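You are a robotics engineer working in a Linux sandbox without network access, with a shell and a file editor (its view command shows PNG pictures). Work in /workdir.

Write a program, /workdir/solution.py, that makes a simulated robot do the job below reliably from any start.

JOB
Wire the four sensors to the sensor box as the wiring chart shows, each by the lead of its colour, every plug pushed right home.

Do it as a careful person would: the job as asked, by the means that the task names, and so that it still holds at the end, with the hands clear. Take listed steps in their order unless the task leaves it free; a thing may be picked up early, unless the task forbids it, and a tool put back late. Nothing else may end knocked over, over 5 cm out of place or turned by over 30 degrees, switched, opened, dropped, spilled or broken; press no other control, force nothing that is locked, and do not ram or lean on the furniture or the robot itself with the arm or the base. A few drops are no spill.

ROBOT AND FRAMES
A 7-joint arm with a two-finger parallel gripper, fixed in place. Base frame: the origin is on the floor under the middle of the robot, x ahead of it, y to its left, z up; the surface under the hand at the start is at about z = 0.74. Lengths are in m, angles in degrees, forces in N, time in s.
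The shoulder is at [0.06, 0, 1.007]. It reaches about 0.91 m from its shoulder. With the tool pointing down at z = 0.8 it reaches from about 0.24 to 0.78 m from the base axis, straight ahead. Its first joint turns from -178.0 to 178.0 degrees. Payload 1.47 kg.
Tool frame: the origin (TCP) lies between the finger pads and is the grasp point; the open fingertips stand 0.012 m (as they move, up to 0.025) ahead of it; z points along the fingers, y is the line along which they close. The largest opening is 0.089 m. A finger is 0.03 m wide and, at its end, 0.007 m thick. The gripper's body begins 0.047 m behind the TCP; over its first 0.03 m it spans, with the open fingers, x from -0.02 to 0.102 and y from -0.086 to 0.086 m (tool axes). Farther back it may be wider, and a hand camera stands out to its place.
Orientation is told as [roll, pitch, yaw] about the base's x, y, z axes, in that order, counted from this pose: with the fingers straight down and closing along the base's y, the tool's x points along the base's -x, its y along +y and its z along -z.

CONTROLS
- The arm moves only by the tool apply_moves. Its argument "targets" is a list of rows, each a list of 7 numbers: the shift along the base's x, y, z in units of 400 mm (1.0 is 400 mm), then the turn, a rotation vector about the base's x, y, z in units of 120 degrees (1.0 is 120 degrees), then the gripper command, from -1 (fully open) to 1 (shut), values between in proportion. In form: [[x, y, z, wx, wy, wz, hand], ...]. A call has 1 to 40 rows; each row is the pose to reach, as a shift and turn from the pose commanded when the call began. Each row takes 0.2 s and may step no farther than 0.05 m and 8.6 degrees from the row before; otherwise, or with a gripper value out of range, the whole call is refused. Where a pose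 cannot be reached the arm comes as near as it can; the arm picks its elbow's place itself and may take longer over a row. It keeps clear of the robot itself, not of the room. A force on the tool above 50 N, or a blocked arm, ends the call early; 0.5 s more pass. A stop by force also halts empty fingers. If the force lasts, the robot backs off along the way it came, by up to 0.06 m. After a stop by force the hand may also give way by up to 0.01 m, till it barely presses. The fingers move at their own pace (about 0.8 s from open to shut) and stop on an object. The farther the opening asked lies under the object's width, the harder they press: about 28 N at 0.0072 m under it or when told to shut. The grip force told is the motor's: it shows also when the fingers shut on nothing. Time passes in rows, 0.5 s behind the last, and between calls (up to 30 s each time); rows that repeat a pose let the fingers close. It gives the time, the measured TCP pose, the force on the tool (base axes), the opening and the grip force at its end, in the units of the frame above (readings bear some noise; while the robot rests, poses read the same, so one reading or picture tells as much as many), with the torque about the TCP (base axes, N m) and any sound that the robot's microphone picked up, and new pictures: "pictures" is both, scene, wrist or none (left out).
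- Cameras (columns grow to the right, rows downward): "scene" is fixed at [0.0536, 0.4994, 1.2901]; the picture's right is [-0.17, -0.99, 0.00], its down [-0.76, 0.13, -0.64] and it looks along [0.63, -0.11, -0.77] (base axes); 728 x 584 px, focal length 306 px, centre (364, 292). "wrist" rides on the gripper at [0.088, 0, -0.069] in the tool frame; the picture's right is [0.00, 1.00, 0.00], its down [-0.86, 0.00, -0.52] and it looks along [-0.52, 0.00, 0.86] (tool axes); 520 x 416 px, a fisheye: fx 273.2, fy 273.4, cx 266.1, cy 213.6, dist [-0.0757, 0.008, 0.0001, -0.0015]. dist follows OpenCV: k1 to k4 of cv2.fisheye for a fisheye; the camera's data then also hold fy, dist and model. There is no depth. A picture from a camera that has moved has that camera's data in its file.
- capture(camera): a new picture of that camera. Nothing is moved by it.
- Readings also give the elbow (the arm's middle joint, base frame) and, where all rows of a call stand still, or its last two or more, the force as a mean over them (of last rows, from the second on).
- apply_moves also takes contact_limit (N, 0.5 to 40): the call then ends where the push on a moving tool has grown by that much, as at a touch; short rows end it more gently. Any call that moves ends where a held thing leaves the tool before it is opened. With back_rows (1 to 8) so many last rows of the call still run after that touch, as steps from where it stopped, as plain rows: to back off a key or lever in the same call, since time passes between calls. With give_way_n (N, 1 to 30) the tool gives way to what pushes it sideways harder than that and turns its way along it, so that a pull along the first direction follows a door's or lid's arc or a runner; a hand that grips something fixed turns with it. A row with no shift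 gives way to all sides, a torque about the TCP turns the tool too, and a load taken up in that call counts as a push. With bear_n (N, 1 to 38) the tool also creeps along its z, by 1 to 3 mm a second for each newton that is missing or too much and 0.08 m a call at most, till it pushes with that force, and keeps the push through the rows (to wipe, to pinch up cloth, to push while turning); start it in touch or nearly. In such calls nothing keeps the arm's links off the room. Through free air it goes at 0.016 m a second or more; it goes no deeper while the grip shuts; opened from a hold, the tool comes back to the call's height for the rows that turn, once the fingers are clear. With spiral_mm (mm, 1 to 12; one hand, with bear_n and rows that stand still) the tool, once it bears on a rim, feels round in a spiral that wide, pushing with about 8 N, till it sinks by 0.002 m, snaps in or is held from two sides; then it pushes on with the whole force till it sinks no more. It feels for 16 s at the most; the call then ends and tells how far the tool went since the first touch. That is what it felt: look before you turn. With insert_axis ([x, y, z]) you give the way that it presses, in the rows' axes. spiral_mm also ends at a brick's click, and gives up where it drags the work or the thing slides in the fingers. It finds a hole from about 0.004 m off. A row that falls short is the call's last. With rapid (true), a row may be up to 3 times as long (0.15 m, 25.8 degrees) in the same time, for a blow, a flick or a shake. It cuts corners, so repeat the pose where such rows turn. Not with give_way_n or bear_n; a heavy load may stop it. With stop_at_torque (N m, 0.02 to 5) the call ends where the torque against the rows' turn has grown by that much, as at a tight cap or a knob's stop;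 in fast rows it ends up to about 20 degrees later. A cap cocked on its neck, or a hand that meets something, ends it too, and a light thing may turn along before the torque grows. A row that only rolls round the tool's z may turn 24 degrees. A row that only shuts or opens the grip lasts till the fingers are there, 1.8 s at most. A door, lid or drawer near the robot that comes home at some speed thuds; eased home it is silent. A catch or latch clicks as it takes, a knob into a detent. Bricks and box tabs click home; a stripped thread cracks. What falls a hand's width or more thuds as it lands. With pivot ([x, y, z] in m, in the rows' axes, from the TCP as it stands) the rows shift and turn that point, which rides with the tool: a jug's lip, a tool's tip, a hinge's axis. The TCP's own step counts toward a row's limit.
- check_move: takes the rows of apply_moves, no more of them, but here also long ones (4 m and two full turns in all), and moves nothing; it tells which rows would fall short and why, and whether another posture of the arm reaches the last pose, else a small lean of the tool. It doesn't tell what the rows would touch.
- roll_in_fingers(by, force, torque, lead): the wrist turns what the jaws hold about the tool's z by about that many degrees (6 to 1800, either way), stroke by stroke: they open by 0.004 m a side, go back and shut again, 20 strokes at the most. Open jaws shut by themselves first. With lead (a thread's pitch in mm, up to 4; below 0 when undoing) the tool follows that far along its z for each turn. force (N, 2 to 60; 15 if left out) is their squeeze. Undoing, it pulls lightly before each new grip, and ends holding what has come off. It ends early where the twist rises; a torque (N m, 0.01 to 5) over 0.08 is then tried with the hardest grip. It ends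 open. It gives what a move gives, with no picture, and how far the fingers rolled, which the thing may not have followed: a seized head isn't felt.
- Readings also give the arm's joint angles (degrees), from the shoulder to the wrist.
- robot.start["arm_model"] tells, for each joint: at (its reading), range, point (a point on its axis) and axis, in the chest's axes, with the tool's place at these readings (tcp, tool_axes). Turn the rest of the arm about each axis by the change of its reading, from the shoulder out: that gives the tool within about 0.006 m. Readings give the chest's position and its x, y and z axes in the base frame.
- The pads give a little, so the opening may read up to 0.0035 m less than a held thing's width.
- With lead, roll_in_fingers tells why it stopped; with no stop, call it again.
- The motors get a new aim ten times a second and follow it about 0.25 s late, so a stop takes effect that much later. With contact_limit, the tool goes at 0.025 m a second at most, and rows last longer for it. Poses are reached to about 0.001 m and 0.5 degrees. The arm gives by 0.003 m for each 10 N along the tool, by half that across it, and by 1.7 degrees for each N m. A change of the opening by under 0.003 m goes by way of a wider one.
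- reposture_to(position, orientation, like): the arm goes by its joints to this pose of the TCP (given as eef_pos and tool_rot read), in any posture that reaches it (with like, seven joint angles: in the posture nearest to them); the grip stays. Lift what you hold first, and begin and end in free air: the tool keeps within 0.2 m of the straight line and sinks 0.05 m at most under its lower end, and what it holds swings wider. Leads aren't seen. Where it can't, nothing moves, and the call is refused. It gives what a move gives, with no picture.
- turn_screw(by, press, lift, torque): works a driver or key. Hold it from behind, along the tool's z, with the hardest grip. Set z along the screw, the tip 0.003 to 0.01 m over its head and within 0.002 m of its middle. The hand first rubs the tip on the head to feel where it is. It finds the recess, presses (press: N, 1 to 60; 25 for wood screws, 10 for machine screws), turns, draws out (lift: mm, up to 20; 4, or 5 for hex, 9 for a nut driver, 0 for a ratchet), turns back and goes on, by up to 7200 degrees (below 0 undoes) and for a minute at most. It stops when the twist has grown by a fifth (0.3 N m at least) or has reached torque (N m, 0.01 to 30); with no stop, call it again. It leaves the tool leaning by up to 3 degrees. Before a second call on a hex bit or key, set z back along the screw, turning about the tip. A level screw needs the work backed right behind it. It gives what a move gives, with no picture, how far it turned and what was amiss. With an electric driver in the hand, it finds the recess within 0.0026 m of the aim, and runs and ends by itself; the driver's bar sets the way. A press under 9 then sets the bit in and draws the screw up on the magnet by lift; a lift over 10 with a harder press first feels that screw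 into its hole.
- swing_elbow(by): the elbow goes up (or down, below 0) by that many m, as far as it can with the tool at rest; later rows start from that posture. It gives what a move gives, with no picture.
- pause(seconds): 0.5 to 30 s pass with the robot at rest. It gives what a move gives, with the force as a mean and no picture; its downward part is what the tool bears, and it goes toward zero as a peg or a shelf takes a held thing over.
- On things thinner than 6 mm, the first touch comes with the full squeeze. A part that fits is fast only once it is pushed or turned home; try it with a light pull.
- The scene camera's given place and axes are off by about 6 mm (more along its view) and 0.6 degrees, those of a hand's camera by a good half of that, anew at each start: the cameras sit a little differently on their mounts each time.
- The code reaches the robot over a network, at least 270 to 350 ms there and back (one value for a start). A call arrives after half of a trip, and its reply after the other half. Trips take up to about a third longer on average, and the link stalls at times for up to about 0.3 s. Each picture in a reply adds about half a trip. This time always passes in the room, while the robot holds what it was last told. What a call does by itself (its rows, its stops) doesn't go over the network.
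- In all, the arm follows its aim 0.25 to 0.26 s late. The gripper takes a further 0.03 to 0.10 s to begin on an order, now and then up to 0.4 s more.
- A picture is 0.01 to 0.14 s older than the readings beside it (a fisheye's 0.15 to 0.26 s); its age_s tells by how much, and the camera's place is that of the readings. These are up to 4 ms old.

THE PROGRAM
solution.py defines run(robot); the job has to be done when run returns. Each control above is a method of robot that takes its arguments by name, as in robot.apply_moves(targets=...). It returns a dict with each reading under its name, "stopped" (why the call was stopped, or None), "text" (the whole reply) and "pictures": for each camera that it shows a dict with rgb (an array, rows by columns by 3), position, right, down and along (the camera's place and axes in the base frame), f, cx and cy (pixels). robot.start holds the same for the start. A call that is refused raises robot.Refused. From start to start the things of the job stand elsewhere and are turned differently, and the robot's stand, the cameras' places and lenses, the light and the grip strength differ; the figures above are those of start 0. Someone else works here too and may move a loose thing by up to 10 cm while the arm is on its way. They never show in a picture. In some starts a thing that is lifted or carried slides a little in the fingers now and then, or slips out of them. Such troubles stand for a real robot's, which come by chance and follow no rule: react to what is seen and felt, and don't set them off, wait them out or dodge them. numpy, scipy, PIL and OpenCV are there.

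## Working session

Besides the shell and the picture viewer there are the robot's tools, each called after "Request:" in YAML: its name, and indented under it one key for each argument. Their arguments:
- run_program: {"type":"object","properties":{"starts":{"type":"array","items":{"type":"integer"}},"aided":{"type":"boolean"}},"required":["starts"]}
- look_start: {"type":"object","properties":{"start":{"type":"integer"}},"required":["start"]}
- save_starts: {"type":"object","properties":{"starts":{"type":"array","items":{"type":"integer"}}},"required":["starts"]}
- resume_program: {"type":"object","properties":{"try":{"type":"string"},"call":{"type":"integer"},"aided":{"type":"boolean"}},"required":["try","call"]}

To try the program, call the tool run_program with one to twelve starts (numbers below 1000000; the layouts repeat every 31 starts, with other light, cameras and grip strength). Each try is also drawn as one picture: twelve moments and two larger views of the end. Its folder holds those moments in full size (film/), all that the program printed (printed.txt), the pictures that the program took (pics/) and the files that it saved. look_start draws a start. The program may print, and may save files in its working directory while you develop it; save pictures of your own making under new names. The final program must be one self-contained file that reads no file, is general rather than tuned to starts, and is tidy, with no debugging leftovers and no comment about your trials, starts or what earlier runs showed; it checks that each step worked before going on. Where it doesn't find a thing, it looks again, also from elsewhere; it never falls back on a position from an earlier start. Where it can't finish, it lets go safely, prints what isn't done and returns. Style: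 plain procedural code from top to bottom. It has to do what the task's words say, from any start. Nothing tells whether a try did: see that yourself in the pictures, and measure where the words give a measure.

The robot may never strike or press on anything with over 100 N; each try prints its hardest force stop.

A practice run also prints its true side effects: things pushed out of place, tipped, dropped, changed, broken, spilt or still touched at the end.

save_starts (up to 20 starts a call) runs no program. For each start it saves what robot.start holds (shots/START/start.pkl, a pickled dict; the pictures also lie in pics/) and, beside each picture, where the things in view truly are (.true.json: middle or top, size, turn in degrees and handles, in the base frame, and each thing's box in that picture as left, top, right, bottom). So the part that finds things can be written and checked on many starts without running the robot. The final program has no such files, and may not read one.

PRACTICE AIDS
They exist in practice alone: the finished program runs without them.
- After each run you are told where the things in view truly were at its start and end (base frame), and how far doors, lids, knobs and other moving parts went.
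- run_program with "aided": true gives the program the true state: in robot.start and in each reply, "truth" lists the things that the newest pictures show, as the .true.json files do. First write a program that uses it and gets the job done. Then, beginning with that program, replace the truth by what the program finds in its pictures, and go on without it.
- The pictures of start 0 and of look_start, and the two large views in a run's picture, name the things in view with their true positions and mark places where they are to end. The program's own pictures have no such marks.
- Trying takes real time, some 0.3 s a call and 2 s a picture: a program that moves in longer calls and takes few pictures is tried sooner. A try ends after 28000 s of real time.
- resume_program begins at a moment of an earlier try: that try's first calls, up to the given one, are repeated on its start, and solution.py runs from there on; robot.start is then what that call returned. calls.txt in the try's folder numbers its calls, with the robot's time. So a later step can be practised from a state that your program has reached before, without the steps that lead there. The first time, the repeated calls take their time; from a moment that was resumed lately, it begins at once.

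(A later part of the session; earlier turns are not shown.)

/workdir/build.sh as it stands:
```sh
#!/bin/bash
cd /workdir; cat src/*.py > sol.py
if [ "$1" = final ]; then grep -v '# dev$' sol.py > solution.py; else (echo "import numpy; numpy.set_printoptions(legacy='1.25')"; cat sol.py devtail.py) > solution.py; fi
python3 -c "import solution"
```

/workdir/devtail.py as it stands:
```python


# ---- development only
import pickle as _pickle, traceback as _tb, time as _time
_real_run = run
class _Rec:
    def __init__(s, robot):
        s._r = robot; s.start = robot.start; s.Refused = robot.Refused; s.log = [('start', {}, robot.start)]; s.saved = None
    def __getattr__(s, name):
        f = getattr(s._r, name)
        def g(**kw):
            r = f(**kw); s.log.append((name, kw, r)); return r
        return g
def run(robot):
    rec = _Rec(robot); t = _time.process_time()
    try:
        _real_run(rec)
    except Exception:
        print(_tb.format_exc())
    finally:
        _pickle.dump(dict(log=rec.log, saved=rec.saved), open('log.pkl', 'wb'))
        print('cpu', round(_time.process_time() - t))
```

```bash
cd /workdir && sed -n 1,420p solution.py
```

```text
"""Wire four sensors to the sensor box as the wiring chart shows.

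The hand camera finds the row of devices, calibrates its own mount on the
sockets and reads the chart. Then each plug is found, gripped from above with
the camera over its nose, measured in the fingers and pushed home. A lead's
first plug is lifted till the lead hangs, so that its second plug can be landed
on a clear spot. A plug counts as home once it has snapped in and looks seated;
any other is pressed again from behind.

Row coordinates are (right, into the devices, up), from the point of the bench
under the middle of the box's face.
"""
import itertools
from collections import Counter
from types import SimpleNamespace

import cv2
import numpy as np
from scipy import ndimage
from scipy.optimize import least_squares, linear_sum_assignment
from scipy.spatial.distance import cdist
from scipy.spatial.transform import Rotation

UP = np.array([0.0, 0.0, 1.0])
BENCH_Z = 0.74

# The hand, in the tool frame.
TOOL_AT_ZERO = np.diag([-1.0, 1.0, -1.0])
CAMERA = np.array([0.088, 0.0, -0.069])
FULL_OPENING = 0.0888
WORK_OPENING = 0.026
CABLE_OPENING = 0.018
PUSH_OPENING = 0.010
FINGER_END = 0.0232
FINGER_HALF_WIDTH = 0.015

# The devices, in row coordinates. Sockets are numbered from left to right.
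SOCKET_PLACES = np.array([-0.235, -0.150, -0.063, -0.021, 0.021, 0.063, 0.150, 0.235])
SOCKET_HEIGHT = 0.040
NUMBER_HEIGHT = 0.066
SENSOR_SOCKETS = (0, 1, 6, 7)
SENSOR_COLOURS = ((205, 60, 55), (65, 105, 205), (50, 50, 52), (232, 228, 225))
BOX_SOCKETS = (2, 3, 4, 5)
SOCKET_NAMES = ("DOOR", "FLOW", "BOX 1", "BOX 2", "BOX 3", "BOX 4", "AIR", "TRAY")
DEVICE_BLOCKS = (
    [((-0.088, 0.0, 0.0), (0.088, 0.060, 0.080))]
    + [((s - 0.022, 0.0, 0.0), (s + 0.022, 0.050, 0.078)) for s in SOCKET_PLACES[list(SENSOR_SOCKETS)]]
    + [((-0.245, 0.008, 0.078), (-0.225, 0.042, 0.114)), ((-0.159, -0.005, 0.078), (-0.141, 0.055, 0.107)),
       ((0.136, 0.011, 0.078), (0.164, 0.039, 0.106)), ((0.227, 0.017, 0.078), (0.243, 0.033, 0.118))]
)

# A block in row coordinates that ends just short of the bench's near edges.
INSIDE_EDGES = ((-0.315, -0.228, -1), (1, 1, 1))
CLEAR_TO_THE_RIGHT = 0.37

# A plug, by the distance back from its tip.
NOSE_END, COLLAR_END, BODY_END, PLUG_END, STIFF_END = 0.010, 0.021, 0.045, 0.054, 0.075
BODY_MIDDLE = 0.033
SEATED_DEPTH, DEEP_ENOUGH, SLID_PAST = 0.010, 0.009, 0.017
NOSE_RADIUS, BODY_RADIUS = 0.004, 0.0074
CABLE_LENGTH, HALF_LEAD = 0.41, 0.23
LYING_HEIGHT = 0.0076

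# The lowest corner of the fingers grips this far behind the tip and under the axis.
GRIP_BACK, GRIP_UNDER = 0.043, 0.006
STAND_OFF = np.array([0.0, -0.05, 0.04])

# Where the nose is tried on a socket, across and up in mm.
PECKS = ((0, 0.5), (0, 2.2), (0, -1.2), (1.5, 0.5), (-1.5, 0.5), (0, 3.9), (0, -2.9), (0, 5.6), (0, -4.6))

# A hanging lead's lower plug is this far behind the hand. A harder pull in N could loosen a plug that is in.
HANG_BEHIND = 0.065
PULL_LIMIT = 4
HOME_FORCE = 16

# A strand that is slid backward turns by up to so many radians a metre when it is let go.
SWING_PER_METRE = 8

# The camera's places and leans for looking over the bench, and how they are shifted to look from elsewhere.
LOOKOUTS = (((-0.13, -0.19, 0.30), 20), ((0.0, -0.08, 0.32), 8), ((0.13, -0.19, 0.30), 20))
ELSEWHERE = ((0, 0, 0), (-0.08, -0.03, 0.03), (0.08, -0.03, 0.03), (0, 0.03, -0.04), (0, -0.05, 0.05))
ROUNDS = 45

# Colours as they look where the bench looks like BENCH_RGB, and the hue tolerance in degrees.
BENCH_RGB = np.array([190.0, 180.0, 160.0])
LEADS = {
    "green": ((73, 153, 92), 28),
    "yellow": ((235, 197, 63), 17),
    "purple": ((133, 88, 178), 20),
    "orange": ((237, 117, 57), 15),
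}


class GiveUp(Exception):
    """The job cannot be carried on."""


# ---------------------------------------------------------------- geometry

def unit(v):
    return v / np.linalg.norm(v, axis=-1, keepdims=True)


def level(heading):
    """The horizontal unit vector at this heading in degrees."""
    return np.array([np.cos(np.radians(heading)), np.sin(np.radians(heading)), 0.0])


def heading_of(v):
    return float(np.degrees(np.arctan2(v[1], v[0])))


def wrap(angle):
    return (angle + 180.0) % 360.0 - 180.0


def hand_axes(heading, lean, roll=0.0):
    """Tool axes with the camera's side toward the heading and the fingers leaning that way."""
    turn = Rotation.from_euler("ZXY", [heading, roll, -lean], degrees=True)
    return turn.as_matrix() @ np.diag([1.0, -1.0, -1.0])


def make_row(origin, heading):
    ahead = level(heading)
    return SimpleNamespace(origin=np.asarray(origin, float), heading=heading,
                           axes=np.column_stack([np.cross(ahead, UP), ahead, UP]))


def from_row(row, points):
    return row.origin + np.asarray(points, float) @ row.axes.T


def to_row(row, points):
    return (np.asarray(points, float) - row.origin) @ row.axes


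def block_corners(low, high):
    return np.array([[x, y, z] for x in (low[0], high[0]) for y in (low[1], high[1]) for z in (low[2], high[2])])


def block_distance(points, low, high):
    """Signed distance of points from an axis-parallel block."""
    out = np.maximum(np.asarray(low) - points, points - np.asarray(high))
    return np.linalg.norm(np.maximum(out, 0), axis=-1) + np.minimum(out.max(-1), 0)


# ------------------------------------------------------------------ motion

def tool_pose(job):
    """The measured place and axes of the tool."""
    turn = Rotation.from_euler("xyz", job.reading["tool_rot"], degrees=True)
    return np.array(job.reading["eef_pos"], float), turn.as_matrix() @ TOOL_AT_ZERO


def force_on_tool(job):
    return np.array(job.reading.get("mean force", job.reading["ft_force"]), float)


def listen(job, reply):
    """Note the snap of a plug that goes home; after the pop of one that comes out, none is trusted any more."""
    heard = str(reply.get("heard", ""))
    job.snapped = job.snapped or "snap" in heard
    if "pop" in heard:
        job.unsure = set(job.plugged)
    return reply


def send(job, steps, **options):
    """Run rows of (shift, rotation vector in degrees); True unless the robot stopped early."""
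    hand = float(np.clip(1 - 2 * job.opening / FULL_OPENING, -1, 1))
    rows = [[*map(float, shift / 0.4), *map(float, turn / 120), hand] for shift, turn in steps]
    job.reading = listen(job, job.robot.apply_moves(targets=rows, **options))
    return job.reading["stopped"] is None


def shift(job, by, step=0.03, hold=1, **options):
    """Move the commanded pose straight by this vector."""
    count = int(np.clip(np.ceil(np.linalg.norm(by) / step), 1, 40 - hold))
    shares = [k / count for k in range(1, count + 1)] + [1.0] * hold
    return send(job, [(share * np.asarray(by, float), np.zeros(3)) for share in shares], **options)


def rows_through(job, poses, step, turn_step):
    """Rows from the present pose through these (place, axes) poses."""
    start, start_axes = tool_pose(job)
    last, last_axes = start, start_axes
    steps = []
    for place, axes in poses:
        turn = Rotation.from_matrix(axes @ last_axes.T).as_rotvec(degrees=True)
        count = int(np.ceil(max(np.linalg.norm(place - last) / step, np.linalg.norm(turn) / turn_step, 1)))
        for share in np.arange(1, count + 1) / count:
            between = Rotation.from_rotvec(turn * share, degrees=True).as_matrix() @ last_axes
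            steps.append((last + (place - last) * share - start,
                          Rotation.from_matrix(between @ start_axes.T).as_rotvec(degrees=True)))
        last, last_axes = place, axes
    return steps


def move(job, poses, step=0.04, turn_step=8.0, hold=1, pictures="none", **options):
    """Move through (place, axes) poses; True unless the robot stopped early."""
    while True:
        steps = rows_through(job, poses[:1], step, turn_step)
        taken = 1
        while taken < len(poses) and len(rows_through(job, poses[:taken + 1], step, turn_step)) + hold <= 40:
            taken += 1
            steps = rows_through(job, poses[:taken], step, turn_step)
        if len(steps) + hold > 40:
            steps, taken = steps[:30], 0
        poses = poses[taken:]
        if not poses:
            return send(job, steps + steps[-1:] * hold, pictures=pictures, **options)
        if not send(job, steps, **options):
            return False


def set_opening(job, opening, rows=3, **options):
    job.opening = opening
    shift(job, np.zeros(3), hold=rows - 1, **options)


def reposture(job, place, axes):
    """Go by the joints to a pose, with the elbow up; False where the robot refuses."""
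    bearing = heading_of(place)
    wrist = float(np.clip(wrap(bearing - heading_of(axes[:, 0])), -170, 170))
    angles = Rotation.from_matrix(axes @ TOOL_AT_ZERO.T).as_euler("xyz", degrees=True)
    try:
        reply = job.robot.reposture_to(position=[float(x) for x in place], orientation=[float(x) for x in angles],
                                       like=[bearing, 0.0, 0.0, 125.0, 0.0, 30.0, wrist])
    except job.robot.Refused:
        return False
    job.reading = listen(job, reply)
    return True


def go_by_joints(job, place, axes):
    if not reposture(job, place, axes):
        move(job, [(place, axes)])


def turn_between(first, second, place):
    """The turn from one heading of the hand to another that the wrist can make near this place."""
    bearing = heading_of(place)
    return wrap(second - bearing) - wrap(first - bearing)


def settle(job, place, axes, within=0.0004):
    """Correct the small error left after a move."""
    move(job, [(place, axes)], hold=2)
    for _ in range(3):
        error = place - tool_pose(job)[0]
        if np.linalg.norm(error) > within:
            shift(job, error, hold=1)

# ---------------------------------------------------------------- pictures

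def with_mount(view, mount):
    """The view with its camera shifted and turned on the mount by these six numbers."""
    axes = view.given_axes @ Rotation.from_rotvec(mount[3:]).as_matrix()
    return SimpleNamespace(**{**vars(view), "place": view.given_place + view.given_axes @ mount[:3], "axes": axes})


def latest_view(job):
    """The hand camera's picture in the last reply, with the calibrated camera."""
    picture = job.reading["pictures"]["wrist"]
    place, axes = tool_pose(job)
    u, _, v = np.linalg.svd(np.column_stack([picture["right"], picture["down"], picture["along"]]))
    view = SimpleNamespace(rgb=np.asarray(picture["rgb"]), tool_place=place, tool_axes=axes,
                           opening=job.reading["gripper_width"], given_place=place + axes @ CAMERA, given_axes=u @ v,
                           focal=np.array([picture["f"], picture.get("fy", picture["f"])]),
                           centre=np.array([picture["cx"], picture["cy"]]), dist=np.array(picture["dist"]))
    return with_mount(view, job.mount)


def capture(job):
    job.reading = {**job.reading, **listen(job, job.robot.capture(camera="wrist"))}
    return latest_view(job)


def camera_pose(place, axes):
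    """The tool pose that puts the camera at this place."""
    return np.asarray(place, float) - axes @ CAMERA, axes


def look_from(job, place, axes, via=()):
    """Take a picture with the camera at this place."""
    if not move(job, [*via, camera_pose(place, axes)], hold=3, pictures="wrist"):
        return capture(job)
    return latest_view(job)


def project(view, points):
    """Pixels of points in the fisheye picture; points behind it land far outside."""
    local = (np.asarray(points) - view.place) @ view.axes
    radius = np.hypot(local[..., 0], local[..., 1]) + 1e-12
    angle = np.arctan2(radius, local[..., 2])
    square, k = angle * angle, view.dist
    bent = angle * (1 + square * (k[0] + square * (k[1] + square * (k[2] + square * k[3]))))
    return view.centre + view.focal * local[..., :2] * (np.where(angle < 1.35, bent, 9.0) / radius)[..., None]


def rays(view, pixels):
    """Unit vectors from the camera through pixels."""
    flat = (np.asarray(pixels, float) - view.centre) / view.focal
    bent = np.linalg.norm(flat, axis=-1, keepdims=True) + 1e-12
    angle, k = bent, view.dist
    for _ in range(8):
        square = angle * angle
        angle = bent / (1 + square * (k[0] + square * (k[1] + square * (k[2] + square * k[3]))))
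    return np.concatenate([np.sin(angle) * flat / bent, np.cos(angle)], -1) @ view.axes.T


def at_height(view, pixels, z):
    """Where the rays through pixels meet a horizontal plane."""
    ray = rays(view, pixels)
    return view.place + ray * (z - view.place[2]) / np.minimum(ray[..., 2:], -1e-3)


def sample(image, pixels):
    """Interpolated values of an image at an array of pixels; zero outside."""
    flat = np.asarray(pixels, np.float32).reshape(-1, 2)
    padded = np.pad(flat, ((0, -len(flat) % 1024), (0, 0))).reshape(-1, 1024, 2)
    values = cv2.remap(np.asarray(image, np.float32), padded, None, cv2.INTER_LINEAR)
    return values.reshape(-1, *image.shape[2:])[:len(flat)].reshape(*pixels.shape[:-1], *image.shape[2:])


def plane_points(corner, across, down, columns, rows):
    """A grid of points laid out like a picture."""
    column, line = np.meshgrid(np.arange(columns), np.arange(rows))
    return np.asarray(corner) + column[..., None] * np.asarray(across) + line[..., None] * np.asarray(down)


def hand_blocks(opening):
    """Blocks in the tool frame that hold the nearly shut gripper and its camera."""
    half, wide = opening / 2, FINGER_HALF_WIDTH
    blocks = [((-0.025, -0.060, -0.100), (0.025, 0.060, -0.047)), ((-0.042, -0.055, -0.200), (0.042, 0.055, -0.100)),
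              ((0.025, -0.030, -0.100), (0.102, 0.030, -0.047))]
    for top, end, thickness in ((0.004, FINGER_END, 0.007), (-0.015, 0.004, 0.012), (-0.028, -0.015, 0.024),
                                (-0.047, -0.028, 0.048)):
        blocks += [((-wide, half, top), (wide, half + thickness, end)),
                   ((-wide, -half - thickness, top), (wide, -half, end))]
    return blocks


def outline(view, shapes, grow=0):
    """A mask of the picture's parts covered by convex shapes, each given by points."""
    mask = np.zeros(view.rgb.shape[:2], np.uint8)
    for points in shapes:
        spread = points[:, None] + (points[None] - points[:, None]) * np.linspace(0, 1, 5)[:, None, None, None]
        pixels = project(view, spread.reshape(-1, 3))
        pixels = pixels[np.abs(pixels - view.centre).max(-1) < 600]
        if len(pixels) > 2:
            cv2.fillConvexPoly(mask, cv2.convexHull(pixels.round().astype(np.int32)), 1)
    return cv2.dilate(mask, np.ones((2 * grow + 1, 2 * grow + 1), np.uint8)) > 0


def clear_of_hand(view):
    """The pixels inside the lens's circle that the hand does not cover."""
    height, width = view.rgb.shape[:2]
    line, column = np.mgrid[:height, :width]
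    inside = np.hypot(column - view.centre[0], line - view.centre[1]) < 0.96 * view.focal[0]
    hand = [view.tool_place + block_corners(*block) @ view.tool_axes.T for block in hand_blocks(view.opening)[3:]]
    return inside & (line < 0.88 * height) & ~outline(view, hand, grow=3)


def chroma(relative):
    """Hue in degrees and strength of colours given relative to the bench's colour."""
    red, green, blue = np.moveaxis(relative, -1, 0)
    a, b = (2 * red - green - blue) / np.sqrt(6), (green - blue) / np.sqrt(2)
    return np.degrees(np.arctan2(b, a)), np.hypot(a, b) / (relative.mean(-1) + 0.12)


def add_colours(view, bench_rgb):
    """Give the view its brightness relative to the bench and, for each lead, how much each pixel shows it."""
    view.relative = view.rgb.astype(np.float32) / np.asarray(bench_rgb, np.float32)
    view.bright = view.relative.mean(-1)
    view.hue, view.strength = chroma(cv2.GaussianBlur(view.relative, (0, 0), 0.6))
    view.shows = {}
    for colour, (rgb, tolerance) in LEADS.items():
        hue, strength = chroma(np.array(rgb) / BENCH_RGB)
        likeness = np.clip((tolerance - np.abs(wrap(view.hue - hue))) / 5 + 0.5, 0, 1)
        view.shows[colour] = (likeness * np.minimum(view.strength / strength, 1.2)).astype(np.float32)
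    return view


def middle_colour(view):
    """The commonest colour in the free middle of the picture, which is the bench in an overview."""
    height, width = view.rgb.shape[:2]
    pixels = view.rgb[height // 6:height * 5 // 9, width // 4:width * 3 // 4].reshape(-1, 3)
    return np.median(pixels[pixels.sum(1) >= np.percentile(pixels.sum(1), 40)], axis=0) + 1


def on_bench(row, points):
    """Which points lie over the part of the bench in front of the devices."""
    local = to_row(row, points)
    return (np.abs(local[..., 0] - 0.02) < 0.29) & (np.abs(local[..., 1] + 0.135) < 0.125)


def colour_view(job, view):
    """Add colours to the view, taking the bench in it as the standard."""
    view.seen = clear_of_hand(view)
    pixels = np.argwhere(view.seen[::4, ::4]) * 4
    pixels = pixels[on_bench(job.row, at_height(view, pixels[:, ::-1], BENCH_Z))]
    if len(pixels) > 300:
        colours = view.rgb[pixels[:, 0], pixels[:, 1]]
        job.bench_rgb = np.median(colours[colours.sum(1) >= np.percentile(colours.sum(1), 40)], axis=0) + 1
    return add_colours(view, job.bench_rgb)


# ------------------------------------------------------ the row of devices

def bearing_of_leads(job):
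    """The direction from the base in which the first picture shows lead colours; else the hand's."""
    view = latest_view(job)
    add_colours(view, middle_colour(view))
    line, column = np.nonzero(np.maximum(view.shows["green"], view.shows["purple"]) * (view.bright > 0.3) > 0.6)
    points = at_height(view, np.column_stack([column, line]), BENCH_Z)
    points = points[np.hypot(points[:, 0], points[:, 1]) < 1.2]
    return heading_of(np.median(points, axis=0) if len(points) > 30 else view.tool_place)
```

```bash
cd /workdir && python3 - <<'E'
import glob
files=sorted(glob.glob('src/*.py'))
for i,f in enumerate(files):
    s=open(f).read().strip('\n')+'\n'
    if i: s='\n\n'+s
    open(f,'w').write(s)
E
./build.sh final && diff final_043.py solution.py; cp solution.py final_044.py; sed -n 420,900p solution.py
```

```text
253a254
> 
585d585
< 


def guess_row(view, bearing):
    """The row's rough pose from the devices' colours, or None."""
    seen = clear_of_hand(view)
    red = (np.abs(wrap(view.hue - 2)) < 14) & (view.strength > 0.35)
    blue = (np.abs(wrap(view.hue + 133)) < 18) & (view.strength > 0.4)
    dark = (view.bright < 0.8) & ~red & ~blue
    bench = (view.bright > 0.72) & (view.strength < 0.1)
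    parts = [(red, -0.235, 0.020, 0.048), (blue, -0.150, 0.020, 0.048), (dark, 0.0, 0.085, 0.058),
             (dark, 0.150, 0.020, 0.048)]
    probes = []
    for mask, middle, half, depth in parts:
        spread = middle + np.linspace(-half, half, 5)
        probes.append((mask, 0.078, [(s, d) for s in spread for d in (0.002, depth)]))
        probes.append((mask, 0.012, [(s, 0.0) for s in spread]))
    probes.append((bench, 0.0, [(s, -0.010) for s in np.linspace(-0.25, 0.25, 21)]))
    cell, half = 0.003, 200
    corner = view.place * [1, 1, 0] + 0.15 * level(bearing) - [half * cell, half * cell, 0]
    grid = plane_points(corner, [0, cell, 0], [cell, 0, 0], 2 * half, 2 * half)
    maps = [sample(mask & seen, project(view, grid + (BENCH_Z + z) * UP)) for mask, z, _ in probes]
    best_score, best = 0.62 * len(probes), None
    for heading in bearing + np.arange(-50, 51, 2.0):
        axes, score = make_row(corner, heading).axes[:2, :2], 0
        for values, (_, _, spots) in zip(maps, probes):
            for i, j in (np.array(spots) @ axes.T / cell).round().astype(int):
                score = score + values[90 + i:310 + i, 90 + j:310 + j] / len(spots)
        i, j = np.unravel_index(score.argmax(), score.shape)
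        if score[i, j] > best_score:
            best_score, best = score[i, j], make_row(grid[90 + i, 90 + j] + BENCH_Z * UP, heading)
    return best


def face_picture(view, row, middle, half_width, half_height, cell):
    """The picture laid onto the upright plane through a point, with the points that its pixels show."""
    columns, lines, right = int(half_width / cell), int(half_height / cell), row.axes[:, 0]
    points = plane_points(middle + cell * (lines * UP - columns * right), cell * right, -cell * UP,
                          2 * columns + 1, 2 * lines + 1)
    return sample(view.rgb, project(view, points)), points


def ring_response(picture, cell):
    """How much each place of a face picture looks like a socket: a bright ring round a dark hole."""
    size = int(0.011 / cell)
    radius = np.hypot(*np.mgrid[-size:size + 1, -size:size + 1]) * cell
    pattern = np.exp(-((radius - 0.0084) / 0.0011) ** 2) - 0.7 * (radius < 0.0042)
    grey = np.log(picture.mean(-1) + 10).astype(np.float32)
    grey += np.random.default_rng(0).normal(0, 0.02, grey.shape).astype(np.float32)
    return np.pad(cv2.matchTemplate(grey, pattern.astype(np.float32), cv2.TM_CCOEFF_NORMED), size)


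def align_row(view, row):
    """The row's pose from the eight sockets in a picture from in front, or None."""
    cell = 0.0005
    picture, points = face_picture(view, row, from_row(row, [0, 0, SOCKET_HEIGHT]), 0.31, 0.045, cell)
    response = cv2.dilate(ring_response(picture, cell), np.ones((5, 5), np.uint8))
    best_score, best = 0.3, None
    for turn in np.arange(-6, 6.1, 0.5):
        for depth in np.arange(-0.02, 0.021, 0.002):
            tried = make_row(from_row(row, [0, depth, 0]), row.heading + turn)
            slide, lift = np.meshgrid(np.arange(-0.02, 0.021, 0.001), np.arange(-0.012, 0.013, 0.002))
            local = np.stack(np.broadcast_arrays(slide[..., None] + SOCKET_PLACES, 0.0,
                                                 lift[..., None] + SOCKET_HEIGHT), -1)
            eye, ray = to_row(row, view.place), (from_row(tried, local) - view.place) @ row.axes
            on_plane = eye - ray * eye[1] / ray[..., 1:2] - to_row(row, points[0, 0])
            score = sample(response, on_plane[..., ::2] * [1, -1] / cell).mean(-1) - 3 * np.abs(lift)
            k = np.unravel_index(score.argmax(), score.shape)
            if score[k] > best_score:
                best_score, best = score[k], make_row(from_row(tried, [slide[k], 0, lift[k]]), tried.heading)
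    return best


def find_ring(view, row, expected, reach):
    """The pixel of the socket's middle near the expected point, or None."""
    sight = view.place - expected
    if np.linalg.norm(sight) > 0.27 or -unit(sight) @ row.axes[:, 1] < 0.33:
        return None
    cell = 0.00025
    picture, points = face_picture(view, row, expected, 0.0125 + reach, 0.0125 + reach, cell)
    response = ring_response(picture, cell)
    line, column = np.unravel_index(response.argmax(), response.shape)
    around = points[max(line - 44, 0):line + 45:11, max(column - 44, 0):column + 45:11]
    if response[line, column] < 0.35 or sample(view.seen, project(view, around)).min() < 1:
        return None
    grey = np.log(picture.mean(-1) + 10)
    grey = ndimage.gaussian_filter(grey, 1) - ndimage.gaussian_filter(grey, 12)
    radii, angles = np.arange(4, 42)[:, None], np.arange(48) * np.pi / 24

    def asymmetry(middle):
        circles = ndimage.map_coordinates(grey, [line + middle[1] + radii * np.sin(angles),
                                                 column + middle[0] + radii * np.cos(angles)], order=1, mode="nearest")
        return (circles - circles.mean(1, keepdims=True)).ravel()

    across, down = least_squares(asymmetry, [0.1, 0.1], loss="soft_l1", f_scale=0.05, max_nfev=20).x
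    return project(view, points[line, column] + cell * (across * row.axes[:, 0] - down * UP))


def adjust(views, row, mount, sockets, reach):
    """Fit the camera's mount, the row and its sockets to the rings seen; also gives the error in pixels."""
    sightings = []
    for index, view in enumerate(views):
        for socket, point in enumerate(sockets):
            pixel = find_ring(with_mount(view, mount), row, point, reach)
            if pixel is not None:
                sightings.append((index, socket, pixel))
    if len(sightings) < 20 or len({socket for _, socket, _ in sightings}) < 8:
        return row, mount, sockets, np.inf
    drawing = np.column_stack([SOCKET_PLACES, np.zeros(8), np.full(8, SOCKET_HEIGHT)])

    def unpack(x):
        fitted = make_row(x[6:9], np.degrees(x[9]))
        return fitted, x[:6], from_row(fitted, drawing + x[10:].reshape(8, 3))

    def errors(x):
        points, cameras = unpack(x)[2], [with_mount(view, x[:6]) for view in views]
        misses = [project(cameras[index], points[socket]) - pixel for index, socket, pixel in sightings]
        return np.concatenate([*misses, x[:3] * 0.2 / 0.006, x[3:6] * 0.2 / 0.007, x[10:] * 0.2 / 0.0003])

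    first = np.concatenate([mount, row.origin, [np.radians(row.heading)], np.zeros(24)])
    fit = least_squares(errors, first, loss="soft_l1", f_scale=0.3, x_scale=0.001)
    return *unpack(fit.x), float(np.median(np.linalg.norm(fit.fun[:2 * len(sightings)].reshape(-1, 2), axis=1)))


def look_at_row(job, place, turn, lean):
    """A picture from a place in row coordinates, the hand turned against the row by so much."""
    return colour_view(job, look_from(job, from_row(job.row, place), hand_axes(job.row.heading + turn, lean)))


def find_row(job):
    """Look round for the row of devices and leave its pose in job.row."""
    first = bearing_of_leads(job)
    job.opening = WORK_OPENING
    for turn in (0, 20, -20, 45, -45, 75, -75, 110, -110):
        bearing = first + turn
        pose = camera_pose(0.50 * level(bearing) + (BENCH_Z + 0.41) * UP, hand_axes(bearing, 42))
        if not reposture(job, *pose):
            continue
        set_opening(job, WORK_OPENING, rows=4, pictures="wrist")
        view = latest_view(job)
        job.bench_rgb = middle_colour(view)
        job.row = guess_row(add_colours(view, job.bench_rgb), bearing)
        if job.row is not None:
            return
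    raise GiveUp("the sensors and the box were not found")


def survey_sockets(job):
    """Measure the sockets and the camera's mount; gives the pictures taken."""
    for height in (0.20, 0.18, 0.22):
        front = look_at_row(job, (0, -0.17, height), 0, 50)
        row = align_row(front, job.row)
        if row is None:
            continue
        job.row = row
        views = [front] + [look_at_row(job, place, turn, lean) for place, turn, lean in (
            ((-0.17, -0.10, 0.16), 0, 40), ((-0.13, -0.07, 0.15), 0, 22), ((-0.10, -0.11, 0.15), -60, 15),
            ((0.00, -0.08, 0.15), 0, 22), ((0.10, -0.11, 0.15), 60, 15), ((0.18, -0.07, 0.15), 0, 22),
            ((0.15, -0.11, 0.17), 0, 45))]
        mount = job.mount
        sockets = from_row(row, [(s, 0, SOCKET_HEIGHT) for s in SOCKET_PLACES])
        for reach in (0.014, 0.004):
            row, mount, sockets, error = adjust(views, row, mount, sockets, reach)
        if error < 0.7:
            job.row, job.mount, job.sockets = row, mount, sockets
            return [with_mount(view, mount) for view in views]
    raise GiveUp("the sockets could not be measured")


# --------------------------------------------------------------- the chart

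def chart_lines(view, row, points):
    """The two ends of each lead's line, as pixels of the straightened picture, from the top line down."""
    eye, ray = to_row(row, view.place), (points - view.place) @ row.axes
    behind_row = eye[2] + ray[..., 2] * (0.06 - eye[1]) / ray[..., 1] > 0.07
    pixels, lines = project(view, points), []
    for colour in LEADS:
        labels, count = ndimage.label((sample(view.shows[colour] * view.seen, pixels) > 0.5) & behind_row)
        if count == 0:
            return None
        widths = [box[1].stop - box[1].start for box in ndimage.find_objects(labels)]
        spots = np.argwhere(labels == np.argmax(widths) + 1)[:, ::-1].astype(float)
        middle = spots.mean(0)
        way = np.linalg.svd(spots - middle, full_matrices=False)[2][0]
        way *= np.sign(way[0])
        along = (spots - middle) @ way
        lines.append((colour, middle + np.percentile(along, [1, 99])[:, None] * way))
    return sorted(lines, key=lambda line: line[1][:, 1].mean())


def read_chart(view, front, row):
    """For each lead's colour the sensor's and the box's socket that the chart gives, or None."""
    ahead = unit(row.axes[:, 1] - 0.65 * UP)
    right, down = row.axes[:, 0] / 350, np.cross(ahead, row.axes[:, 0]) / 350
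    points = plane_points(view.place + ahead - 400 * right - 250 * down, right, down, 800, 500)
    lines = chart_lines(view, row, points)
    if lines is None:
        return None
    ends = np.concatenate([line for _, line in lines])
    upright = np.array([[x, 60.0 + 100 * k] for k in range(4) for x in (200.0, 500.0)])
    warp = cv2.findHomography(ends, upright)[0]
    if warp is None or np.abs(cv2.perspectiveTransform(ends[None], warp)[0] - upright).max() > 12:
        return None
    chart = cv2.warpPerspective(sample(view.relative, project(view, points)), warp, (720, 400))
    frames = np.array([np.median(chart[76 + 100 * k:81 + 100 * k, 50:180], axis=(0, 1)) for k in range(4)])
    unlike = np.linalg.norm(frames[:, None] - np.array(SENSOR_COLOURS) / BENCH_RGB, axis=-1)
    labels = [-face_picture(front, row, from_row(row, [SOCKET_PLACES[socket], 0, NUMBER_HEIGHT]), 0.006, 0.008,
                            0.00035)[0].mean(-1) for socket in BOX_SOCKETS]
    alike = np.array([[cv2.matchTemplate(chart[12 + 100 * k:76 + 100 * k, 628:682].mean(-1), label,
                                         cv2.TM_CCOEFF_NORMED).max() for label in labels] for k in range(4)])
    sensors, numbers = linear_sum_assignment(unlike)[1], linear_sum_assignment(-alike)[1]
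    if alike[range(4), numbers].min() < 0.6:
        return None
    return {colour: (SENSOR_SOCKETS[sensor], BOX_SOCKETS[number])
            for (colour, _), sensor, number in zip(lines, sensors, numbers)}


def find_wiring(job, front):
    """Read the chart, from further places if need be."""
    for place, turn, lean in (((0, -0.09, 0.36), 0, 64), ((0, -0.13, 0.36), 0, 68), ((-0.08, -0.08, 0.35), -10, 60),
                              ((0.08, -0.08, 0.35), 10, 60), ((0, -0.05, 0.33), 0, 62)):
        wiring = read_chart(look_at_row(job, place, turn, lean), front, job.row)
        if wiring is not None:
            return wiring
    raise GiveUp("the wiring chart could not be read")


# ------------------------------------------------------------ seeing plugs

def plug_shape(tip, axis, spare=0.0):
    """Points whose hull holds a plug."""
    side = unit(np.cross(axis, UP))
    angles = np.arange(8)[:, None] * np.pi / 4
    ring = (BODY_RADIUS + 0.001 + spare) * (np.cos(angles) * side + np.sin(angles) * np.cross(side, axis))
    return np.concatenate([tip + spare * axis + ring, tip - (PLUG_END + spare) * axis + ring])


def seated_tip(job, socket):
    return job.sockets[socket] + SEATED_DEPTH * job.row.axes[:, 1]


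def mark_free(job, view):
    """Note in the view which pixels can show a loose plug."""
    shapes = [from_row(job.row, block_corners(*block)) for block in DEVICE_BLOCKS]
    shapes += [plug_shape(seated_tip(job, socket), job.row.axes[:, 1]) for socket in job.plugged]
    view.free = view.seen & ~outline(view, shapes)
    return view


def plug_likeness(view, colour, middles, axes):
    """How well plugs with these body middles and axes match the picture, and whether they lie in sight."""
    sides = unit(np.cross(axes, UP))

    def probe(image, alongs, acrosses):
        spots = np.array([(a, b) for a in alongs for b in acrosses]) / 1000
        points = middles[:, None] + spots[:, :1] * axes[:, None] + spots[:, 1:] * sides[:, None]
        return sample(image, project(view, points)).mean(-1)

    shown = np.minimum(view.shows[colour] / 0.7, 1) * view.free
    dark = np.clip((0.62 - view.bright) / 0.3, 0, 1) * (view.strength < 0.25) * view.free
    flanks = np.minimum(probe(shown, (-8, 0, 8), (-14,)), probe(shown, (-8, 0, 8), (14,)))
    score = (0.7 * probe(shown, (-9, -4, 0, 4, 9), (-5, 0, 5)) + 0.3 * probe(dark, (26, 28, 30), (-1.5, 1.5))
             - 0.4 * probe(shown, (17, 20), (-4, 0, 4)) - 0.5 * flanks)
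    end_on = np.abs((unit(view.place - middles) * axes).sum(-1)) > 0.8
    return score, (probe(view.free, (-9, 0, 9, 28), (0,)) > 0.7) & ~end_on


def plug_guesses(job, view, colour):
    """Body middles and axes of what looks like a plug lying on the bench."""
    cell = 0.002
    grid = plane_points(from_row(job.row, [-0.36, 0.03, BODY_RADIUS]), cell * job.row.axes[:, 0],
                        -cell * job.row.axes[:, 1], 350, 180)
    thick = cv2.blur(np.minimum(sample(view.shows[colour] * view.free, project(view, grid)) / 0.7, 1), (5, 5))
    spots = grid[thick > max(0.65, np.sort(thick, axis=None)[-900])]
    if len(spots) == 0:
        return []
    ways = np.array([level(heading) for heading in range(0, 360, 10)])
    middles, axes = np.repeat(spots, len(ways), axis=0), np.tile(ways, (len(spots), 1))
    score, guesses = plug_likeness(view, colour, middles, axes)[0], []
    while score.max() > 0.42 and len(guesses) < 4:
        best = score.argmax()
        guesses.append((middles[best], axes[best]))
        score[np.linalg.norm(middles - middles[best], axis=1) < 0.012] = 0
    return guesses


def likeness_in_views(views, colour, middles, axes):
    """The mean match over the views that have the plugs in sight."""
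    scores, in_sight = zip(*(plug_likeness(view, colour, middles, axes) for view in views))
    return (np.sum(np.multiply(scores, in_sight), 0) + 0.1) / (np.sum(in_sight, 0) + 0.2)


def plug_outline(view, tip, axis):
    """Points on a plug's outline, the outward directions there, and which of them belong to the dark nose."""
    sight = view.place - tip
    side = unit(np.cross(axis, sight))
    top = np.cross(side, axis)
    rim = top if sight @ axis < 0 else -top
    edges = [(tip - back * axis + sign * BODY_RADIUS * side, sign * side, False)
             for back in np.linspace(COLLAR_END + 0.003, BODY_END - 0.003, 6) for sign in (-1, 1)]
    edges += [(tip - COLLAR_END * axis + BODY_RADIUS * (np.cos(a) * top + np.sin(a) * side), axis, False)
              for a in (-0.6, -0.3, 0, 0.3, 0.6)]
    edges += [(tip - back * axis + sign * NOSE_RADIUS * side, sign * side, True)
              for back in (0.002, 0.0035, 0.005, 0.0065) for sign in (-1, 1)]
    edges += [(tip + NOSE_RADIUS * (np.cos(a) * rim + np.sin(a) * side), axis, True) for a in (-0.4, 0, 0.4)]
    return tuple(np.array(part) for part in zip(*edges))


def find_edges(view, colour, tip, axis, reach):
    """Pixels where the picture has the outline's edges, their normals, and which were found."""
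    points, outward, of_nose = plug_outline(view, tip, axis)
    pixels = project(view, points)
    normals = project(view, points + 0.001 * outward) - pixels
    reach = max(reach * 1000 * np.linalg.norm(normals, axis=1).max(), 1.5)
    offsets, normals = np.arange(-reach - 1.25, reach + 1.3, 0.25), unit(normals + 1e-9)
    lines = pixels[:, None] + offsets[:, None] * normals[:, None]
    profile = np.where(of_nose[:, None], -sample(np.minimum(view.bright, 0.8), lines),
                       sample(view.shows[colour], lines))
    fall = ndimage.gaussian_filter1d(profile[:, :-8] - profile[:, 8:], 1.5, axis=1, mode="nearest")
    peak, each = fall[:, 1:-1].argmax(1) + 1, np.arange(len(fall))
    before, at, after = fall[each, peak - 1], fall[each, peak], fall[each, peak + 1]
    between = np.clip(0.5 * (after - before) / np.maximum(2 * at - before - after, 1e-6), -1, 1)
    found = (at > 0.12) & (at >= np.maximum(before, after)) & (sample(view.free, lines).min(1) > 0.5)
    return pixels + (offsets[peak + 4] + 0.25 * between)[:, None] * normals, normals, found


def fit_plug(views, colour, tip, axis, firmness=1):
    """The plug whose outline fits the views best; firmness holds it to the given height and slope."""
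    first = np.array([*(tip - BODY_MIDDLE * axis), np.radians(heading_of(axis)), np.arcsin(axis[2])])

    def unpack(x):
        way = np.cos(x[4]) * level(np.degrees(x[3])) + np.sin(x[4]) * UP
        return x[:3] + BODY_MIDDLE * way, way

    def errors(x):
        misses = [(((project(view, plug_outline(view, *unpack(x))[0]) - pixels) * normals).sum(1))[found]
                  for view, (pixels, normals, found) in zip(views, edges)]
        return np.concatenate([*misses, (x - first) * [30, 30, 150 * firmness, 1, 4 * firmness]])

    x = first
    for reach in (0.004, 0.002, 0.0015):
        edges = [find_edges(view, colour, *unpack(x), reach) for view in views]
        x = least_squares(errors, x, loss="soft_l1", f_scale=0.4, x_scale=[0.001, 0.001, 0.001, 0.03, 0.03],
                          max_nfev=8).x
    tip, axis = unpack(x)
    score = likeness_in_views(views, colour, x[None, :3], axis[None])[0]
    visible = sum(sample(view.free, project(view, plug_outline(view, tip, axis)[0])).sum() for view in views)
    agreement = np.exp(-(errors(x)[:-5] / 0.9) ** 2).sum() / max(visible, 20)
    return SimpleNamespace(colour=colour, tip=tip, axis=axis, middle=x[:3], score=(score + agreement) / 2)


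def plug_distance(first, second):
    """How near the axes of two plugs' bodies come, seen from above."""
    along = np.linspace(-0.012, 0.012, 5)[:, None]
    return cdist((first.middle + along * first.axis)[:, :2], (second.middle + along * second.axis)[:, :2]).min()


def find_plugs(job, views, colour):
    """The loose plugs of a lead that the views show."""
    height, slide, turn, slope = (values.reshape(-1, 1) for values in np.meshgrid(
        np.arange(0, 0.04, 0.0025), (-0.003, 0, 0.003), (0, -15, 15, 165, 180, 195),
        (0, -0.25, 0.25, -0.55, 0.55, -0.95)))
    starts = []
    for view in views:
        for middle, axis in plug_guesses(job, view, colour):
            middles = middle + height * (view.place - middle) / (view.place - middle)[2] + slide * axis
            axes = unit(np.cos(np.radians(turn)) * axis + np.sin(np.radians(turn)) * np.cross(UP, axis) + slope * UP)
            scores = likeness_in_views(views, colour, middles, axes)
            for best in {np.argmax(scores - 0.1 * np.abs(axes[:, 2])), np.argmax(scores - np.abs(axes[:, 2]))}:
                starts.append((scores[best], middles[best], axes[best]))
    fitted, plugs = [], []
    for score, middle, axis in sorted(starts, key=lambda start: -start[0]):
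        if score > 0.42 and all(np.linalg.norm(middle - plug.middle) > 0.006 or axis @ plug.axis < 0.96
                                for plug in fitted):
            fitted.append(fit_plug(views, colour, middle + BODY_MIDDLE * axis, axis))
    for plug in sorted(fitted, key=lambda plug: -plug.score):
        over_bench = block_distance(to_row(job.row, plug.middle), (-0.34, -0.255, 0.001), (0.4, 0.05, 0.1)) < 0
        if plug.score > 0.5 and over_bench and all(plug_distance(plug, other) > 0.009 for other in plugs):
            plugs.append(plug)
    return plugs[:2 - list(job.plugged.values()).count(colour)]


def find_cable(job, views, colour, plugs):
    """Points in space at which the views agree that they show this lead, apart from its plugs."""
    heights, found = np.arange(0.002, 0.066, 0.002), [np.zeros((0, 3))]
    for view in views:
        pixels = np.argwhere(view.shows[colour] * view.free > 0.4)[:, ::-1]
        local = to_row(job.row, at_height(view, pixels, job.row.origin[2]))
        pixels = pixels[(np.abs(local[:, 0] + 0.03) < 0.38) & (np.abs(local[:, 1] + 0.17) < 0.21)]
        if len(pixels) == 0:
            continue
        points = at_height(view, pixels[:, None], job.row.origin[2] + heights[:, None])
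        support = sum(sample(np.where(other.free, np.minimum(other.shows[colour], 0.7), 0.25), project(other, points))
                      for other in views if other is not view) - 3 * heights
        found.append(points[np.arange(len(points)), support.argmax(1)][support.max(1) > 0.62])
    points = np.concatenate(found)
    _, first, counts = np.unique(np.round(points / 0.003), axis=0, return_index=True, return_counts=True)
    points = points[first[counts > 1]]
    for plug in plugs:
        if plug.colour == colour:
            back = np.clip((plug.tip - points) @ plug.axis, 0, BODY_END)
            points = points[np.linalg.norm((points - plug.tip + back[:, None] * plug.axis)[:, :2], axis=1) > 0.011]
    return points[(cdist(points, points) < 0.007).sum(1) > 2]


def is_seated(job, views, socket):
    """Whether the views show the lead's plug in this socket, with no gap."""
    colour, ahead = job.plugged[socket], job.row.axes[:, 1]
    views = [SimpleNamespace(**{**vars(view), "free": view.seen}) for view in views]
    plug = fit_plug(views, colour, seated_tip(job, socket), ahead, firmness=10)
    offset = (plug.tip - seated_tip(job, socket)) @ job.row.axes
    return plug.score > 0.35 and offset[1] > -0.0025


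def look_over_bench(job, aside):
    """Three pictures of the bench, with the loose plugs, the cables and the sockets whose plugs don't look home."""
    job.opening = WORK_OPENING
    place, lean = LOOKOUTS[0]
    go_by_joints(job, *camera_pose(from_row(job.row, np.add(place, aside)), hand_axes(job.row.heading, lean)))
    views = [look_at_row(job, np.add(place, aside), 0, lean) for place, lean in LOOKOUTS]
    doubtful = [socket for socket in job.plugged if not is_seated(job, views, socket)]
    views = [mark_free(job, view) for view in views]
    plugs = [plug for colour in LEADS for plug in find_plugs(job, views, colour)]
    return SimpleNamespace(views=views, plugs=plugs, doubtful=doubtful,
                           cables={colour: find_cable(job, views, colour, plugs) for colour in LEADS})


# ---------------------------------------------------------- choosing grips

def plug_skin(tip, axis):
    """Points on a plug's surface."""
    side = unit(np.cross(axis, UP))
    angles = np.arange(5)[:, None] * np.pi / 4
    ring = np.cos(angles) * side + np.sin(angles) * np.cross(side, axis)
    return np.concatenate([tip - back * axis + ring * (BODY_RADIUS if NOSE_END < back < BODY_END else NOSE_RADIUS)
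                           for back in np.arange(0, PLUG_END, 0.004)])


def fixed_points(job):
    """Points on the devices and on the plugs that sit in them."""
    parts = [plug_skin(seated_tip(job, socket), job.row.axes[:, 1]) for socket in job.plugged]
    for low, high in DEVICE_BLOCKS:
        spans = [np.linspace(a, b, int((b - a) / 0.005) + 2) for a, b in zip(low, high)]
        points = np.stack(np.meshgrid(*spans), -1).reshape(-1, 3)
        parts.append(from_row(job.row, points[block_distance(points, low, high) > -1e-6]))
    return np.concatenate(parts)


def clearances(points, place, axes, opening):
    """How far each point is from the hand at this pose."""
    local = (points - place) @ axes
    return np.min([block_distance(local, *block) for block in hand_blocks(opening)], axis=0)


def crowding(points, place, axes, opening):
    """How much of these loose things the fingers would land on or shut on."""
    local = (points - place) @ axes
    between = ((-FINGER_HALF_WIDTH, -opening / 2, -0.047), (FINGER_HALF_WIDTH, opening / 2, FINGER_END))
    gaps = np.minimum(clearances(points, place, axes, opening), block_distance(local, *between))
    return float(np.clip(1 - gaps / 0.002, 0, 1).sum())


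def lies_flat(job, plug):
    return plug.middle[2] - job.row.origin[2] < LYING_HEIGHT + 0.0018 and abs(plug.axis[2]) < 0.16


def grip_pose(plug, lean, turn=0, roll=0):
    """The tool's pose for gripping a plug's body, with the camera over its nose."""
    pitch = np.degrees(np.arcsin(plug.axis[2]))
    axes = hand_axes(heading_of(plug.axis) + turn, lean + pitch, roll)
    along, up = lean_axes(lean)
    under = GRIP_UNDER - 0.002 * bool(roll)
    middle = [-FINGER_HALF_WIDTH, 0, FINGER_END] + under * up + (GRIP_BACK - BODY_MIDDLE) * along
    return plug.middle - axes @ middle, axes


def lean_axes(lean):
    """A level plug's axis and the upward direction, in the frame of a hand that leans so much."""
    sin, cos = np.sin(np.radians(lean)), np.cos(np.radians(lean))
    return np.array([cos, 0, sin]), np.array([sin, 0, -cos])
```

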